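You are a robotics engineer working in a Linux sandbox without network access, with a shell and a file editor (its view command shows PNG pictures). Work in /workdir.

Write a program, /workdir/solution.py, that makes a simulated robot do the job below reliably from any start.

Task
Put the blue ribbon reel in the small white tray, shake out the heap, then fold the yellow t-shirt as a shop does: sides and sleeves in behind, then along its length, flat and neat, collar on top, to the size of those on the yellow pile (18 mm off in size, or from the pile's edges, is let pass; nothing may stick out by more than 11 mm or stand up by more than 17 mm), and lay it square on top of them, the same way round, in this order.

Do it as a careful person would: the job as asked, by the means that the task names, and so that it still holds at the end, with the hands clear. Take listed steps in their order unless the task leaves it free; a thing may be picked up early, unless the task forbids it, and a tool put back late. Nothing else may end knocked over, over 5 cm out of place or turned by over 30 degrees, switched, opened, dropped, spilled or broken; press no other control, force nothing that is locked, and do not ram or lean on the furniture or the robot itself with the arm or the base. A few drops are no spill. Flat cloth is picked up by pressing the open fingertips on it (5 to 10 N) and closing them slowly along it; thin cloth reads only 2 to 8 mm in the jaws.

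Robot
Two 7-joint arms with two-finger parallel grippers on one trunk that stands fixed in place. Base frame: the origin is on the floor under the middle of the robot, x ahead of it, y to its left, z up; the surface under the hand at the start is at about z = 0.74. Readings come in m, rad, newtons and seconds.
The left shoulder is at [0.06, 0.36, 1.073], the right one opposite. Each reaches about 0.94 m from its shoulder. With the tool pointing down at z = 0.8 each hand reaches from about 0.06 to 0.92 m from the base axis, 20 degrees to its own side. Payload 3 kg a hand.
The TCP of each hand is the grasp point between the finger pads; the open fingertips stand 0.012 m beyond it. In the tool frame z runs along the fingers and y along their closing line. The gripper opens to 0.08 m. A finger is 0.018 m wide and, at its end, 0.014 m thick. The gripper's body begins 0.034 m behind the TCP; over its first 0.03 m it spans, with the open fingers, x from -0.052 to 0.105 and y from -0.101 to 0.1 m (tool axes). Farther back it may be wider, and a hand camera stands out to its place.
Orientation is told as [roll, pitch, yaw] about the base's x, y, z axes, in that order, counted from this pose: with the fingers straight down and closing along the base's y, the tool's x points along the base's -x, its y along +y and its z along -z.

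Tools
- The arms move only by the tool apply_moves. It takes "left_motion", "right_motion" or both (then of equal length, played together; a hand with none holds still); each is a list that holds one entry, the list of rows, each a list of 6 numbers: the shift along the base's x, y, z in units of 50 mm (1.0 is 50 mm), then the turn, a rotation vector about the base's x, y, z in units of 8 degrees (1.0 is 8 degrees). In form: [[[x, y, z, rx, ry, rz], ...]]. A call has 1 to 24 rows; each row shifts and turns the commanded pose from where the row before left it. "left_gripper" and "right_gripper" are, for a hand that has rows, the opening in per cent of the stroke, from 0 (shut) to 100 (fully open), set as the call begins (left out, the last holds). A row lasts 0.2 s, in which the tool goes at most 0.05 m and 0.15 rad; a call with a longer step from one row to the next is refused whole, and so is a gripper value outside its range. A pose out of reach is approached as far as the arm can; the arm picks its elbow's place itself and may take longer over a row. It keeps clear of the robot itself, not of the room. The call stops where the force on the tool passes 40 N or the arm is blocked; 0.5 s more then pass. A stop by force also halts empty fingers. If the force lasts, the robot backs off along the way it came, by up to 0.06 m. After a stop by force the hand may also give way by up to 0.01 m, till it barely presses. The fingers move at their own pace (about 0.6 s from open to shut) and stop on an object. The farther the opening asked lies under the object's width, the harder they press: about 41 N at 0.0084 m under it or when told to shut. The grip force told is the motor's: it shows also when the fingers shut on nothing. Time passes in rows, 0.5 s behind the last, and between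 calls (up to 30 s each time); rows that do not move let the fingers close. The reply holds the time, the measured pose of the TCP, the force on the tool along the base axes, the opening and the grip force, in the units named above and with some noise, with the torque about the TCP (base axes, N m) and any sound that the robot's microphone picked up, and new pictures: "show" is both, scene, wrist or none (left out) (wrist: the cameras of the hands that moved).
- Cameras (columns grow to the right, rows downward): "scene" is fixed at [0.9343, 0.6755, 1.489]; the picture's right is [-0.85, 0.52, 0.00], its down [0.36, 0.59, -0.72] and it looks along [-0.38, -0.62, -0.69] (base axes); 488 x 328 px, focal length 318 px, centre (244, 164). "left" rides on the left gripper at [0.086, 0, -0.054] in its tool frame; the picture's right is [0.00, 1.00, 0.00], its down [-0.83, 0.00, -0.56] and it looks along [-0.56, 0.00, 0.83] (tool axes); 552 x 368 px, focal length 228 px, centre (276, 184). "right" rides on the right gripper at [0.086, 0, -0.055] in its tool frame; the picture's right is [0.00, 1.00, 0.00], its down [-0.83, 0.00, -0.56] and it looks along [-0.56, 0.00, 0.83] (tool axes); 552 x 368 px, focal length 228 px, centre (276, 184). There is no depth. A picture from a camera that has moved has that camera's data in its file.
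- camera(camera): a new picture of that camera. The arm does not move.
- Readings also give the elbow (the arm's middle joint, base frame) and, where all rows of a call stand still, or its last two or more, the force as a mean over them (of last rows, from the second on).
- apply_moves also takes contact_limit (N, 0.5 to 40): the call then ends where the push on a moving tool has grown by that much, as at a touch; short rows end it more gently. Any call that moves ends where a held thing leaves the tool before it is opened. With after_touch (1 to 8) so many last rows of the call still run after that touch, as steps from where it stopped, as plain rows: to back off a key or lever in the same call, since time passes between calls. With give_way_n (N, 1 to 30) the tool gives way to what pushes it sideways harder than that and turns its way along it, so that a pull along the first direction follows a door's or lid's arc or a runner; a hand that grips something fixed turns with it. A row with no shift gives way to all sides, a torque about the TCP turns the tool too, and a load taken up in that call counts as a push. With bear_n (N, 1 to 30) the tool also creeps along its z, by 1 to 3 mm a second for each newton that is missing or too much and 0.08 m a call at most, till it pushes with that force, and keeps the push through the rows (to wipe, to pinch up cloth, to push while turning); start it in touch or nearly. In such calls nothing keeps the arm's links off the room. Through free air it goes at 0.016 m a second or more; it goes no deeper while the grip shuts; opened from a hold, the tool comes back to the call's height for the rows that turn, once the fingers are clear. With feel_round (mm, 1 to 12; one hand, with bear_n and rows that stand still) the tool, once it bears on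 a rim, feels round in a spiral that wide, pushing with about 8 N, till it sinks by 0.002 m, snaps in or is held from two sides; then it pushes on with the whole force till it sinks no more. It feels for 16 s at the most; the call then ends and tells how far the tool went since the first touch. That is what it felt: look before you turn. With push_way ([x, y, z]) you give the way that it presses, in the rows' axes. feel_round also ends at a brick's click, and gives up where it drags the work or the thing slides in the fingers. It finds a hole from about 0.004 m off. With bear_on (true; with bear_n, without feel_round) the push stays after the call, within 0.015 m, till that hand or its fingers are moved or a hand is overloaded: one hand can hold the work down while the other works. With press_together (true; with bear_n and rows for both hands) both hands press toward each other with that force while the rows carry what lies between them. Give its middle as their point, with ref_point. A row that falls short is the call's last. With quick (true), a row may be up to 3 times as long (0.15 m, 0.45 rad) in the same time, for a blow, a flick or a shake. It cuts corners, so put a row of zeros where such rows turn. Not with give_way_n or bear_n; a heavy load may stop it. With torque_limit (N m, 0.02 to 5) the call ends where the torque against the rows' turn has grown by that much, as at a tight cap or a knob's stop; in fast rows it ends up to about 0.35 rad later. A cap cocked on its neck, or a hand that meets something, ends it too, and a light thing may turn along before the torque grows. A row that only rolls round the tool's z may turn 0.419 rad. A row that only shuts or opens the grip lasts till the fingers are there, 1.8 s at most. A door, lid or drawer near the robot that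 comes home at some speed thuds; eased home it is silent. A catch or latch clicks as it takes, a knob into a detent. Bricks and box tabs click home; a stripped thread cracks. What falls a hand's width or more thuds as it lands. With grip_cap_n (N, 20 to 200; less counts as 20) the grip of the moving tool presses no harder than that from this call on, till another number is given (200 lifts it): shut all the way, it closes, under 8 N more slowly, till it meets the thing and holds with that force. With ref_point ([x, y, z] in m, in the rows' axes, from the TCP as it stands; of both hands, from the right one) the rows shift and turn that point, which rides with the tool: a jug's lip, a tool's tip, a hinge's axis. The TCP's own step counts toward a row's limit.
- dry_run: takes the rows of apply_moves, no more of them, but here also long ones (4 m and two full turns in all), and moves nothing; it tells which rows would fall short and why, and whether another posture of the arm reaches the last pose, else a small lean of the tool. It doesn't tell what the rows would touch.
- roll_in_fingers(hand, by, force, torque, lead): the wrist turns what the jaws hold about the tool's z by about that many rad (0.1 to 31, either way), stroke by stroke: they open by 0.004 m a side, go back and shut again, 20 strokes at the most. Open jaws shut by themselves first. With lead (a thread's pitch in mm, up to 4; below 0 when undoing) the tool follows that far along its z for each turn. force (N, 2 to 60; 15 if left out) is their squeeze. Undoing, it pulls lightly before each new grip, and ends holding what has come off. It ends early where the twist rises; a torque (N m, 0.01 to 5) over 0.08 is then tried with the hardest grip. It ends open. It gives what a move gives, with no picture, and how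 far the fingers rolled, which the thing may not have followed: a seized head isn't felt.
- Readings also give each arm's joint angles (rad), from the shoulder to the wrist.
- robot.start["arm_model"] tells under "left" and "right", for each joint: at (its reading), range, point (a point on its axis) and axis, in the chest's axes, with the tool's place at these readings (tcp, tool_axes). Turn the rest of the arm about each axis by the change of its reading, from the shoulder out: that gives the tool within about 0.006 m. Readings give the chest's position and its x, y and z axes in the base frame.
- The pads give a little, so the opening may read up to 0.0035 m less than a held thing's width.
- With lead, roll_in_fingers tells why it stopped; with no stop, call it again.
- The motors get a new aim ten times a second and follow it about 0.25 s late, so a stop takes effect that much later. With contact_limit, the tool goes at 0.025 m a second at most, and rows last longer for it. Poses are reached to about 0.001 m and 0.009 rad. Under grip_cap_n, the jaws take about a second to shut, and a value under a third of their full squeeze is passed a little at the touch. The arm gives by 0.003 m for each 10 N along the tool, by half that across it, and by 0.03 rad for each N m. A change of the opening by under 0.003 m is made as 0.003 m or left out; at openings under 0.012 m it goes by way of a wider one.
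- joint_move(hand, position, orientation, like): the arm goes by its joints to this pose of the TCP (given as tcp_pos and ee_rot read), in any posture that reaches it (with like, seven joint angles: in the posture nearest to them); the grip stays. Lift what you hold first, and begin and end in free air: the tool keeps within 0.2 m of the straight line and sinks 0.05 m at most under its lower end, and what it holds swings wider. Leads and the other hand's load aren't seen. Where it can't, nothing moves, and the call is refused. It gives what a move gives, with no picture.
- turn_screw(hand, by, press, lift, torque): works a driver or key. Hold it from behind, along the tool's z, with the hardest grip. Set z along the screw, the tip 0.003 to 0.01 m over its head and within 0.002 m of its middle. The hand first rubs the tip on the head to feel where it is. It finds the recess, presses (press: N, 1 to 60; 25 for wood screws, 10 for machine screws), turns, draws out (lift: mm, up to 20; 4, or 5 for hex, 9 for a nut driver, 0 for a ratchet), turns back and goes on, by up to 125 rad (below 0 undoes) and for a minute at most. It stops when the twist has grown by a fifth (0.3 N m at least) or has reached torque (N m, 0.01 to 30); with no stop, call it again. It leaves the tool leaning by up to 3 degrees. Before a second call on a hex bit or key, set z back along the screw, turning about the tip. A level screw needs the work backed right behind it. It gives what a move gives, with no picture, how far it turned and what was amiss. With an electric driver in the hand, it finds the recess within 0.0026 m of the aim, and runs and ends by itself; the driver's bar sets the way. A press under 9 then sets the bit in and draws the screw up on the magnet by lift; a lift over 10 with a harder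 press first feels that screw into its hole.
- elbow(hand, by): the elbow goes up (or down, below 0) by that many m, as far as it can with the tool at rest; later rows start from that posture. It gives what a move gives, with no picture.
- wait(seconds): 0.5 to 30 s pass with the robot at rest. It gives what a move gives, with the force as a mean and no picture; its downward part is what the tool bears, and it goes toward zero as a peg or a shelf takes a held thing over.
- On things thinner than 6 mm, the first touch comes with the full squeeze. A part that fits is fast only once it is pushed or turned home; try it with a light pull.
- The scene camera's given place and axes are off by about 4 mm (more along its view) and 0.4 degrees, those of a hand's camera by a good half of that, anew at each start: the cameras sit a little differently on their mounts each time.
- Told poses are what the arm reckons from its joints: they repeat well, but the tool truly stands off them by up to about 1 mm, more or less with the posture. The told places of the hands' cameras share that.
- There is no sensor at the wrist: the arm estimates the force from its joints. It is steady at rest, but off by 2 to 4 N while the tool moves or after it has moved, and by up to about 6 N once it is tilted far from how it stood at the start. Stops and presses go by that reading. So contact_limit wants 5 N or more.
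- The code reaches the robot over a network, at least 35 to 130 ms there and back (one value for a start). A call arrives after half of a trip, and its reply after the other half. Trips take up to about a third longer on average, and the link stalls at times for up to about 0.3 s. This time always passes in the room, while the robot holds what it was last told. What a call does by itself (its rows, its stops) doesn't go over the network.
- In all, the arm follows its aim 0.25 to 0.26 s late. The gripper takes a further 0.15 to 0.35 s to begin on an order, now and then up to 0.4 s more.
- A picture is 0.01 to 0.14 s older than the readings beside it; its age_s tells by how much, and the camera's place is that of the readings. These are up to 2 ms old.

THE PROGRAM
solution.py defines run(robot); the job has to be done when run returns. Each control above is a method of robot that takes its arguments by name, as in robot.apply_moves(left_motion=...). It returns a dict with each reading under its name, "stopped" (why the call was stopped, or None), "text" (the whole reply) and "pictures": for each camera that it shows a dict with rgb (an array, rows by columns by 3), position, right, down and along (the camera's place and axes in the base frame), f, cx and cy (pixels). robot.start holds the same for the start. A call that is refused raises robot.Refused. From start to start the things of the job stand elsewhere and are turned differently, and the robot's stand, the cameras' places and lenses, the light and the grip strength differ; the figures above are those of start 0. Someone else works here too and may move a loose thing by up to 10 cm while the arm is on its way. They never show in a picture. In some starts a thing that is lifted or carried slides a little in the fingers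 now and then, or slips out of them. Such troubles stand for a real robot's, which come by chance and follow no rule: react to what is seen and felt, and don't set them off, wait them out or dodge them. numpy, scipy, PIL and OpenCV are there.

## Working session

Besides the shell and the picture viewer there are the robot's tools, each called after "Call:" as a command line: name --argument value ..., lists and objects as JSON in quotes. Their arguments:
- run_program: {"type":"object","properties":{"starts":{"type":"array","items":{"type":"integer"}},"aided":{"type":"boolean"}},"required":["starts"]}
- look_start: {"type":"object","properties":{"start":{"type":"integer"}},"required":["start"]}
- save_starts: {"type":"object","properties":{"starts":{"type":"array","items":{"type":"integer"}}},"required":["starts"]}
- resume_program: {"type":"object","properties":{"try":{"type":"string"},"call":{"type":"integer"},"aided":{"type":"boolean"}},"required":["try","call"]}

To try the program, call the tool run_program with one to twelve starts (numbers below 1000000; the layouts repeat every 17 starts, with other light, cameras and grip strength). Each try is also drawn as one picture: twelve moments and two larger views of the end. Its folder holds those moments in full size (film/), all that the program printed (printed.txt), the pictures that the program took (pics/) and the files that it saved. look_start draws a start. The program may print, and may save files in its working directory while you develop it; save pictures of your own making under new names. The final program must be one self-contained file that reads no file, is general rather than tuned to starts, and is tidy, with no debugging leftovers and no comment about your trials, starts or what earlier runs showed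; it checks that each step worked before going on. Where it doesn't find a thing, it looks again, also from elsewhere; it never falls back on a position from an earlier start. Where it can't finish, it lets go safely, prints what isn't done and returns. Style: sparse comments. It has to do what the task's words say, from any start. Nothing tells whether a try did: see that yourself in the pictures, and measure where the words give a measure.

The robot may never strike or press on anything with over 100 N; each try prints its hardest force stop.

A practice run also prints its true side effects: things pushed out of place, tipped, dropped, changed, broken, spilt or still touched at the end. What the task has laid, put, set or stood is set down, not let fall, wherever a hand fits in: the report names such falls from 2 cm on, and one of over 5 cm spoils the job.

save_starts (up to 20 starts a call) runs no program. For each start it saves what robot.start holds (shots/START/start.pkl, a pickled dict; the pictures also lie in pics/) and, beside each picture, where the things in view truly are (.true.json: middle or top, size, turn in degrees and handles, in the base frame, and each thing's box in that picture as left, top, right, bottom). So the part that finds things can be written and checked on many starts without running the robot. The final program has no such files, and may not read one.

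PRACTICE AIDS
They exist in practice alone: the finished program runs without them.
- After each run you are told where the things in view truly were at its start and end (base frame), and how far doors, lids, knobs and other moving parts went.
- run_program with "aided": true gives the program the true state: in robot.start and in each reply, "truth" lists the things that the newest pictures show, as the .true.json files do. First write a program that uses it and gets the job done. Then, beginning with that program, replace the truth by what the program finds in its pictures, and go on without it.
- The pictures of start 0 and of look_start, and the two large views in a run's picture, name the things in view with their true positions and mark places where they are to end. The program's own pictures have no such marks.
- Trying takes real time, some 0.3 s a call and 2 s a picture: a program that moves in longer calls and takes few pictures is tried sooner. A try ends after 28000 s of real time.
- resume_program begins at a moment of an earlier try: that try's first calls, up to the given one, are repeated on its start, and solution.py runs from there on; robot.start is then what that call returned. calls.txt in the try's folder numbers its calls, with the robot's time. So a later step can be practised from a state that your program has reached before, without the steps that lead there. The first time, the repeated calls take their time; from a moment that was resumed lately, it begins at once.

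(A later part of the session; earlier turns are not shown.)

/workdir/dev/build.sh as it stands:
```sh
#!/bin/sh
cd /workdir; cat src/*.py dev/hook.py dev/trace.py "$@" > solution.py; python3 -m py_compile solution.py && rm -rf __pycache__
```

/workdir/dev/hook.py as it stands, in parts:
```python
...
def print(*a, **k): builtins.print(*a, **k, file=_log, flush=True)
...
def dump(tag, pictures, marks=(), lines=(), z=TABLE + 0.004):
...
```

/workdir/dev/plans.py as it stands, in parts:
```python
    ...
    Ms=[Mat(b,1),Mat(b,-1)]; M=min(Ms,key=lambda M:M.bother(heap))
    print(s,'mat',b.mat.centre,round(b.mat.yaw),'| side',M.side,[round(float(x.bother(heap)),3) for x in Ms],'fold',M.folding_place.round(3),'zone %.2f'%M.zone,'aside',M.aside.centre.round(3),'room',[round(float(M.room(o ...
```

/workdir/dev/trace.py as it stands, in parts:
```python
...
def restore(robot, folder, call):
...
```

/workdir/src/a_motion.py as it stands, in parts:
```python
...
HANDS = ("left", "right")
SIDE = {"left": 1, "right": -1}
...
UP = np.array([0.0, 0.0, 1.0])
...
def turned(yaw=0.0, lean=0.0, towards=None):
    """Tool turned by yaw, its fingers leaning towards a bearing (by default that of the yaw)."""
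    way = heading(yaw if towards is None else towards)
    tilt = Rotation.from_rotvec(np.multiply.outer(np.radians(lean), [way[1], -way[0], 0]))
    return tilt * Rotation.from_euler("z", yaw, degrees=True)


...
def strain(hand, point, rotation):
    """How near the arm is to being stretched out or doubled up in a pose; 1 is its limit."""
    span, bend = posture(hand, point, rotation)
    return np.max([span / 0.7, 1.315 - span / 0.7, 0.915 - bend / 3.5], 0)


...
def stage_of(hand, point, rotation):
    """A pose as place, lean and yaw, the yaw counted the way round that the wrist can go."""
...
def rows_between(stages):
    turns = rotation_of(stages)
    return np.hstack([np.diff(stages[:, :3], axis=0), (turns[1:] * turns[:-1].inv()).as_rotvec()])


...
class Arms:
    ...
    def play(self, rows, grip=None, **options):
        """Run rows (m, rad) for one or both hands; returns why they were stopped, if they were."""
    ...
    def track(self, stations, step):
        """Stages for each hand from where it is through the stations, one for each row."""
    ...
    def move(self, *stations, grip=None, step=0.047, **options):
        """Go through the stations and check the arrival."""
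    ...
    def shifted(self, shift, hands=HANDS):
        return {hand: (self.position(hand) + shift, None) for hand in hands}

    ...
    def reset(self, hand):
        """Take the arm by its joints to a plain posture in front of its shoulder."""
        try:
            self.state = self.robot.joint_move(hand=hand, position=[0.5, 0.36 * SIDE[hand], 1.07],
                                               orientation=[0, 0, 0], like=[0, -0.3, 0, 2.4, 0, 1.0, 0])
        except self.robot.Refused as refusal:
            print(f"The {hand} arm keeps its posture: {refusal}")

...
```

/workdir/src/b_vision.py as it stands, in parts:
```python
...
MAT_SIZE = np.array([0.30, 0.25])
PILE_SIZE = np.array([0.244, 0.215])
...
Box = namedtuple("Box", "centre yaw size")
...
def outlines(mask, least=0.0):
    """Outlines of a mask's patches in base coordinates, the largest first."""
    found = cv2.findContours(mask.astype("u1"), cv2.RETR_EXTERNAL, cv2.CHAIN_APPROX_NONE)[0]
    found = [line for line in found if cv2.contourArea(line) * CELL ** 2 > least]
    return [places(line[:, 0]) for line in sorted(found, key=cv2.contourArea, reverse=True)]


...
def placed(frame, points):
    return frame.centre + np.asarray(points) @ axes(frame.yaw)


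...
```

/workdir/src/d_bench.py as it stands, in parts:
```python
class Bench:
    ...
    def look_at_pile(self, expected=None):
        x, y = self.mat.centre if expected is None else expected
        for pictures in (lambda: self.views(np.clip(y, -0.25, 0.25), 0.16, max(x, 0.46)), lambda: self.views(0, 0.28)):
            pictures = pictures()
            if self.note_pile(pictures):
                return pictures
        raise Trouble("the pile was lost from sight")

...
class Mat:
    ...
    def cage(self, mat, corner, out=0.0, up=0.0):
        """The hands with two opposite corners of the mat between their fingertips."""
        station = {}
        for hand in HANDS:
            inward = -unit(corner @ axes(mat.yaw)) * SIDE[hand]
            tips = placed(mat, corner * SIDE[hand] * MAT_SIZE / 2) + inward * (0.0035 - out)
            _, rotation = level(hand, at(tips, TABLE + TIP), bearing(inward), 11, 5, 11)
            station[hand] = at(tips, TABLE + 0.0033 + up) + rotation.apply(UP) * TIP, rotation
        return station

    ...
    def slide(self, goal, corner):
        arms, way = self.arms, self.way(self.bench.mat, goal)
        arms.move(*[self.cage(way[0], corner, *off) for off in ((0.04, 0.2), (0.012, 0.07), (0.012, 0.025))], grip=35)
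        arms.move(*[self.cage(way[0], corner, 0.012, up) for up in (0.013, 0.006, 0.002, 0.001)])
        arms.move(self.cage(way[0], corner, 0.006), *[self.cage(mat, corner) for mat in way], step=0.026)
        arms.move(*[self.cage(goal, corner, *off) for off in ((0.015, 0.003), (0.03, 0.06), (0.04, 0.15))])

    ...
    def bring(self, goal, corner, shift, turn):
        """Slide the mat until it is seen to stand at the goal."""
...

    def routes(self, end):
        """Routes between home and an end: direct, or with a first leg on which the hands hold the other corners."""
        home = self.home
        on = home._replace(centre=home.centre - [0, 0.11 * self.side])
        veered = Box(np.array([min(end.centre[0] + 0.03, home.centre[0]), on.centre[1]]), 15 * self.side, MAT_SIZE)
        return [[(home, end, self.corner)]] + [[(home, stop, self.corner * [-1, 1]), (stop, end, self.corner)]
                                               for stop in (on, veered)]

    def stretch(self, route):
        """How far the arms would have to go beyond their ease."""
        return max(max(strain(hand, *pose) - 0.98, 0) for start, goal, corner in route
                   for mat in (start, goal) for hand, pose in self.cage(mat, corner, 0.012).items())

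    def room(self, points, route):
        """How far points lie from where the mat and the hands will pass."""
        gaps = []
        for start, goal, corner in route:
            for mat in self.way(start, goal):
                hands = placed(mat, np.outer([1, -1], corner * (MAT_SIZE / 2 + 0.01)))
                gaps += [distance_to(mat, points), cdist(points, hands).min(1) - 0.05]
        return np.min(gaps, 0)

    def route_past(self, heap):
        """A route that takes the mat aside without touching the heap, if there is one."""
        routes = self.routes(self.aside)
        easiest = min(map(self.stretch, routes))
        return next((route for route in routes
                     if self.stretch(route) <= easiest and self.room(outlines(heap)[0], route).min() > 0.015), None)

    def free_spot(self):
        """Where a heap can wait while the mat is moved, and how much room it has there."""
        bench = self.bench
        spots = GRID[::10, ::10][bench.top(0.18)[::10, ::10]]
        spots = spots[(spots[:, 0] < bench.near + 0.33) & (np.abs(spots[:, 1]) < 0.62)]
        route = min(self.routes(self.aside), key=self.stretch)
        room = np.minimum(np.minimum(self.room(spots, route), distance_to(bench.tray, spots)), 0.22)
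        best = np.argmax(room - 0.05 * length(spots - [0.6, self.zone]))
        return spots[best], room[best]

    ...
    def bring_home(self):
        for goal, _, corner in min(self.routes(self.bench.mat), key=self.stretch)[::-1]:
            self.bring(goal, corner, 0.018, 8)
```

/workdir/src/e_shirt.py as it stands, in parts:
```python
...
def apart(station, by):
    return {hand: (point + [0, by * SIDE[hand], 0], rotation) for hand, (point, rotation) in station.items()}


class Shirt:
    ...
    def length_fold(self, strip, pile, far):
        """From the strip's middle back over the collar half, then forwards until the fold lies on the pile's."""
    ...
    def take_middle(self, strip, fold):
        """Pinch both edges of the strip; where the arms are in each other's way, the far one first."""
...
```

```bash
cd /workdir && python3 - <<'EOF'
p='src/d_bench.py'; s=open(p).read()
a=s.index('    def routes(self, end):'); b=s.index('    def room(self, points, route):')
s=s[:a]+'''    def routes(self, end):
        """Routes within reach from home to an end: direct, or with a first leg on which the other corners are held."""
        home = self.home
        on = home._replace(centre=home.centre - [0, 0.11 * self.side])
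        veered = Box(np.array([min(end.centre[0] + 0.03, home.centre[0]), on.centre[1]]), 15 * self.side, MAT_SIZE)
        routes = [[(home, end, self.corner)]]
        routes += [[(home, stop, self.corner * [-1, 1]), (stop, end, self.corner)] for stop in (on, veered)]
        routes.sort(key=self.effort)
        return [route for route in routes if self.effort(route) < self.effort(routes[0]) + 0.035]

    def effort(self, route):
        strains = [strain(hand, *pose) for start, goal, corner in route
                   for mat in (start, goal) for hand, pose in self.cage(mat, corner, 0.012).items()]
        return max(*strains, 0.98) + 0.01 * len(route)

'''+s[b:]
a=s.index('        routes = self.routes(self.aside)'); b=s.index('    def free_spot(self):')
s=s[:a]+'''        line = outlines(heap)[0]
        return next((route for route in self.routes(self.aside) if self.room(line, route).min() > 0.015), None)

'''+s[b:]
s=s.replace("route = min(self.routes(self.aside), key=self.stretch)","route = self.routes(self.aside)[0]")
s=s.replace("min(self.routes(self.bench.mat), key=self.stretch)[::-1]","self.routes(self.bench.mat)[0][::-1]")
s=s.replace("inward * (0.0035 - out)","inward * (0.0025 - out)").replace("for mat in way], step=0.026)","for mat in way], step=0.022)")
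open(p,'w').write(s)
p='dev/plans.py'; s=open(p).read()
s=s.replace("M.stretch(l)","M.effort(l)")
open(p,'w').write(s)
EOF
python3 dev/plans.py
cat > dev/e34.py <<'EOF'
def run(robot):
    arms, bench, mat, shirt = restore(robot, '033_start5', 33)
    LIMIT[0] = 1500
    rec = []
    def J(tag):
        s = arms.state; rec.append((tag, {k: v for k, v in s.items() if 'joint' in k or 'elbow' in k or 'tcp' in k or 'rot' in k or k == 'stopped'})); pickle.dump(rec, open('rec.pkl', 'wb'))
        print('   J', tag, np.round(s['left_joint angles'], 2).tolist(), np.round(s['right_joint angles'], 2).tolist())
    way = mat.way(bench.mat, mat.aside)
    T = arms.track([mat.cage(way[0], mat.corner, 0.006)] + [mat.cage(m, mat.corner) for m in way], 0.026)
    rows = {h: rows_between(T[h]) for h in HANDS}
    arms.play({h: r[:24] for h, r in rows.items()}); J('a')
    for i in range(24, len(rows['left']), 2):
        s = arms.play({h: r[i:i + 2] for h, r in rows.items()}); J(i)
        if s: break
    arms.move(arms.shifted([0, 0, 0.05]), arms.shifted([0, 0, 0.15]))
    bench.look_at_pile(mat.aside.centre)
    mat.bring(mat.aside, mat.corner, 0.02, 6)
    for x, y, yaw in ((0.489, 0.155, 91.7), (0.475, 0.26, 89), (0.5, 0.21, 92), (0.475, 0.175, 88), (0.54, 0.226, 90), (0.5, 0.225, 90), (0.48, -0.134, -90), (0.54, -0.226, -90)):
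        tag = (x, y, yaw); print('=====', tag)
        shirt.side = int(np.sign(y))
        strip = Box(np.array([x, y]), yaw, np.array([0.485, 0.21])); pile = Box(placed(strip, [-0.4175, 0]), strip.yaw, PILE_SIZE)
        globals()['TABLE'] = 0.74
        try:
            bench.arms.move({hand: (np.array([x, -0.2 * shirt.side + 0.16 * SIDE[hand], 1.22]), turned(0, -10)) for hand in HANDS})
            for hand in sorted(HANDS, key=lambda hand: -SIDE[hand] * shirt.side): arms.reset(hand)
            folds = [shirt.length_fold(strip, pile, far) for far in HANDS]
            print([(f.merit, f.far, f.in_turn) for f in folds])
            fold = max(folds, key=lambda f: f.merit)
            for st in fold.stations: print('     ', [(st[h][0].round(3).tolist(), np.degrees(stage_of(h, *st[h])[3:]).round().tolist()) for h in HANDS])
            up = 0.012 if y > 0 else 0.06
            def fake(poses, opening, clear=0): arms.move(*[{h: (p + r.apply(UP) * d, r) for h, (p, r) in poses.items()} for d in (0.11, up + 0.02, up)], grip=0)
            arms.pinch = fake; arms.carry = arms.move
            shirt.take_middle(strip, fold); J((tag, 'pinch'))
            arms.move(*fold.stations[1:4], step=0.028); J((tag, 0))
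            arms.move(*fold.stations[4:], step=0.028); J((tag, 1))
        except Trouble as t:
            J((tag, 'stop')); print('STOP', t)
        try:
            clear = arms.shifted([0, -0.02 * shirt.side, 0.09]); arms.move(clear, step=0.03); arms.move(apart(clear, 0.14))
        except Trouble as t:
            print('STOP2', t)
            for h in HANDS: arms.reset(h)
EOF
sh dev/build.sh dev/e34.py
```

```text
0 mat [0.525 0.065] -3 | side 1 [0.0, 0.094] fold [0.49 0.26] zone 0.15 aside [ 0.427 -0.33 ] room [0.07, 0.13, 0.13] stretch [0.99, 1.0, 1.003] 
1 mat [0.582 0.033] 14 | side 1 [0.0, 0.05] fold [0.49  0.225] zone 0.15 aside [ 0.49 -0.33] room [0.03, 0.1, 0.1] stretch [0.99, 1.019, 1.019] 
2 mat [0.48  0.142] 2 | side 1 [0.0, 0.158] fold [0.49 0.26] zone 0.15 aside [ 0.412 -0.33 ] room [0.02] stretch [0.99] 
3 mat [ 0.468 -0.206] 18 | side -1 [0.25, 0.05] fold [ 0.49 -0.26] zone -0.28 aside [0.49  0.195] room [0.0, -0.01] stretch [0.99, 1.003] (array([ 0.44, -0.54]), np.float64(0.18400040060008277))
4 mat [0.526 0.087] 12 | side 1 [0.0, 0.095] fold [0.49 0.26] zone 0.15 aside [ 0.448 -0.33 ] room [0.04, 0.1, 0.1] stretch [0.99, 1.0, 1.0] 
5 mat [0.556 0.129] -7 | side 1 [0.0, 0.05] fold [0.49 0.26] zone 0.15 aside [ 0.454 -0.33 ] room [0.01, 0.07, 0.07] stretch [0.99, 1.0, 1.0] 
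6 mat [0.537 0.222] 0 | side 1 [0.0, 0.31] fold [0.49 0.26] zone 0.15 aside [ 0.49 -0.33] room [0.01, 0.07, 0.07] stretch [0.99, 1.022, 1.022] 
7 mat [0.583 0.083] -10 | side 1 [0.0, 0.05] fold [0.49  0.225] zone 0.15 aside [ 0.49 -0.33] room [0.02, 0.07, 0.07] stretch [0.99, 1.0, 1.001] 
8 mat [0.469 0.182] -9 | side 1 [0.0, 0.111] fold [0.49 0.26] zone 0.15 aside [ 0.409 -0.33 ] room [0.02] stretch [0.99] 
9 mat [0.463 0.105] -4 | side -1 [0.1, 0.031] fold [ 0.49  -0.134] zone -0.10 aside [0.49  0.376] room [0.07, 0.03] stretch [1.019, 1.026] 
10 mat [0.621 0.025] -23 | side 1 [0.0, 0.05] fold [0.49  0.175] zone 0.13 aside [ 0.49 -0.35] room [0.11] stretch [1.0] 
11 mat [0.611 0.093] -10 | side 1 [0.0, 0.05] fold [0.49  0.225] zone 0.15 aside [ 0.49 -0.33] room [0.0, 0.06] stretch [0.99, 1.0] 
12 mat [0.61  0.097] 19 | side -1 [0.117, 0.0] fold [ 0.54  -0.226] zone -0.15 aside [0.54 0.33] room [0.06] stretch [1.0] 
13 mat [0.55  0.201] -8 | side 1 [0.0, 0.081] fold [0.49 0.26] zone 0.15 aside [ 0.448 -0.33 ] room [-0.0, 0.06, 0.06] stretch [0.99, 1.0, 1.019] 
14 mat [0.546 0.091] -15 | side 1 [0.0, 0.05] fold [0.49 0.26] zone 0.15 aside [ 0.454 -0.33 ] room [0.08, 0.13, 0.13] stretch [0.99, 1.0, 1.0] 
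15 mat [ 0.581 -0.152] -1 | side -1 [0.25, 0.05] fold [ 0.49 -0.26] zone -0.28 aside [0.49  0.195] room [0.0] stretch [0.99] (array([ 0.56, -0.5 ]), np.float64(0.22))
16 mat [ 0.599 -0.003] 26 | side 1 [0.0, 0.05] fold [0.49  0.225] zone 0.15 aside [ 0.49 -0.33] room [0.05] stretch [0.99] 
```

```bash
cd /workdir && sed -i "s/globals()\['TABLE'\] = 0.74/globals()['TABLE'] = 0.74 if y > 0 else 0.775/; s/up = 0.012 if y > 0 else 0.06/up = 0.012 if y > 0 else 0.03/" dev/e34.py && sh dev/build.sh dev/e34.py
```

```text
(no output)
```

Call:
resume_program --try "033_start5" --call 33 --aided true

```text
start 5: the program ran to its end; ended at 380 s after 141 calls; force stops 1, the hardest at 40 N; side effects: tee board was pushed out of place; picture: runs/034_start5/film.png
truly, at the start (base frame, m): blue ribbon reel middle [0.486, 0.138, 0.8], turned -97.0 degrees; small white tray top [0.685, -0.526, 0.744], turned -61.0 degrees; yellow t-shirt middle [0.742, 0.422, 0.775], its own corners (two of the hem, then the upper outer ends) [[0.8, 0.451, 0.741], [0.752, 0.4, 0.741], [0.637, 0.425, 0.742], [0.714, 0.459, 0.741]], the middle of its top edge [0.724, 0.442, 0.817], 17% lying open; folded yellow t-shirt middle [0.552, 0.129, 0.779], turned -97.0 degrees; folded yellow t-shirt middle [0.558, 0.125, 0.758], turned -98.0 degrees; grey pile mat middle [0.556, 0.129, 0.744], turned -97.0 degrees
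truly, at the end (base frame, m): blue ribbon reel middle [0.684, -0.525, 0.755], turned -162.0 degrees; small white tray top [0.685, -0.526, 0.744], turned -61.0 degrees; yellow t-shirt middle [0.742, 0.422, 0.775], its own corners (two of the hem, then the upper outer ends) [[0.8, 0.451, 0.741], [0.752, 0.4, 0.741], [0.637, 0.425, 0.742], [0.714, 0.459, 0.741]], the middle of its top edge [0.724, 0.442, 0.817], 17% lying open
```

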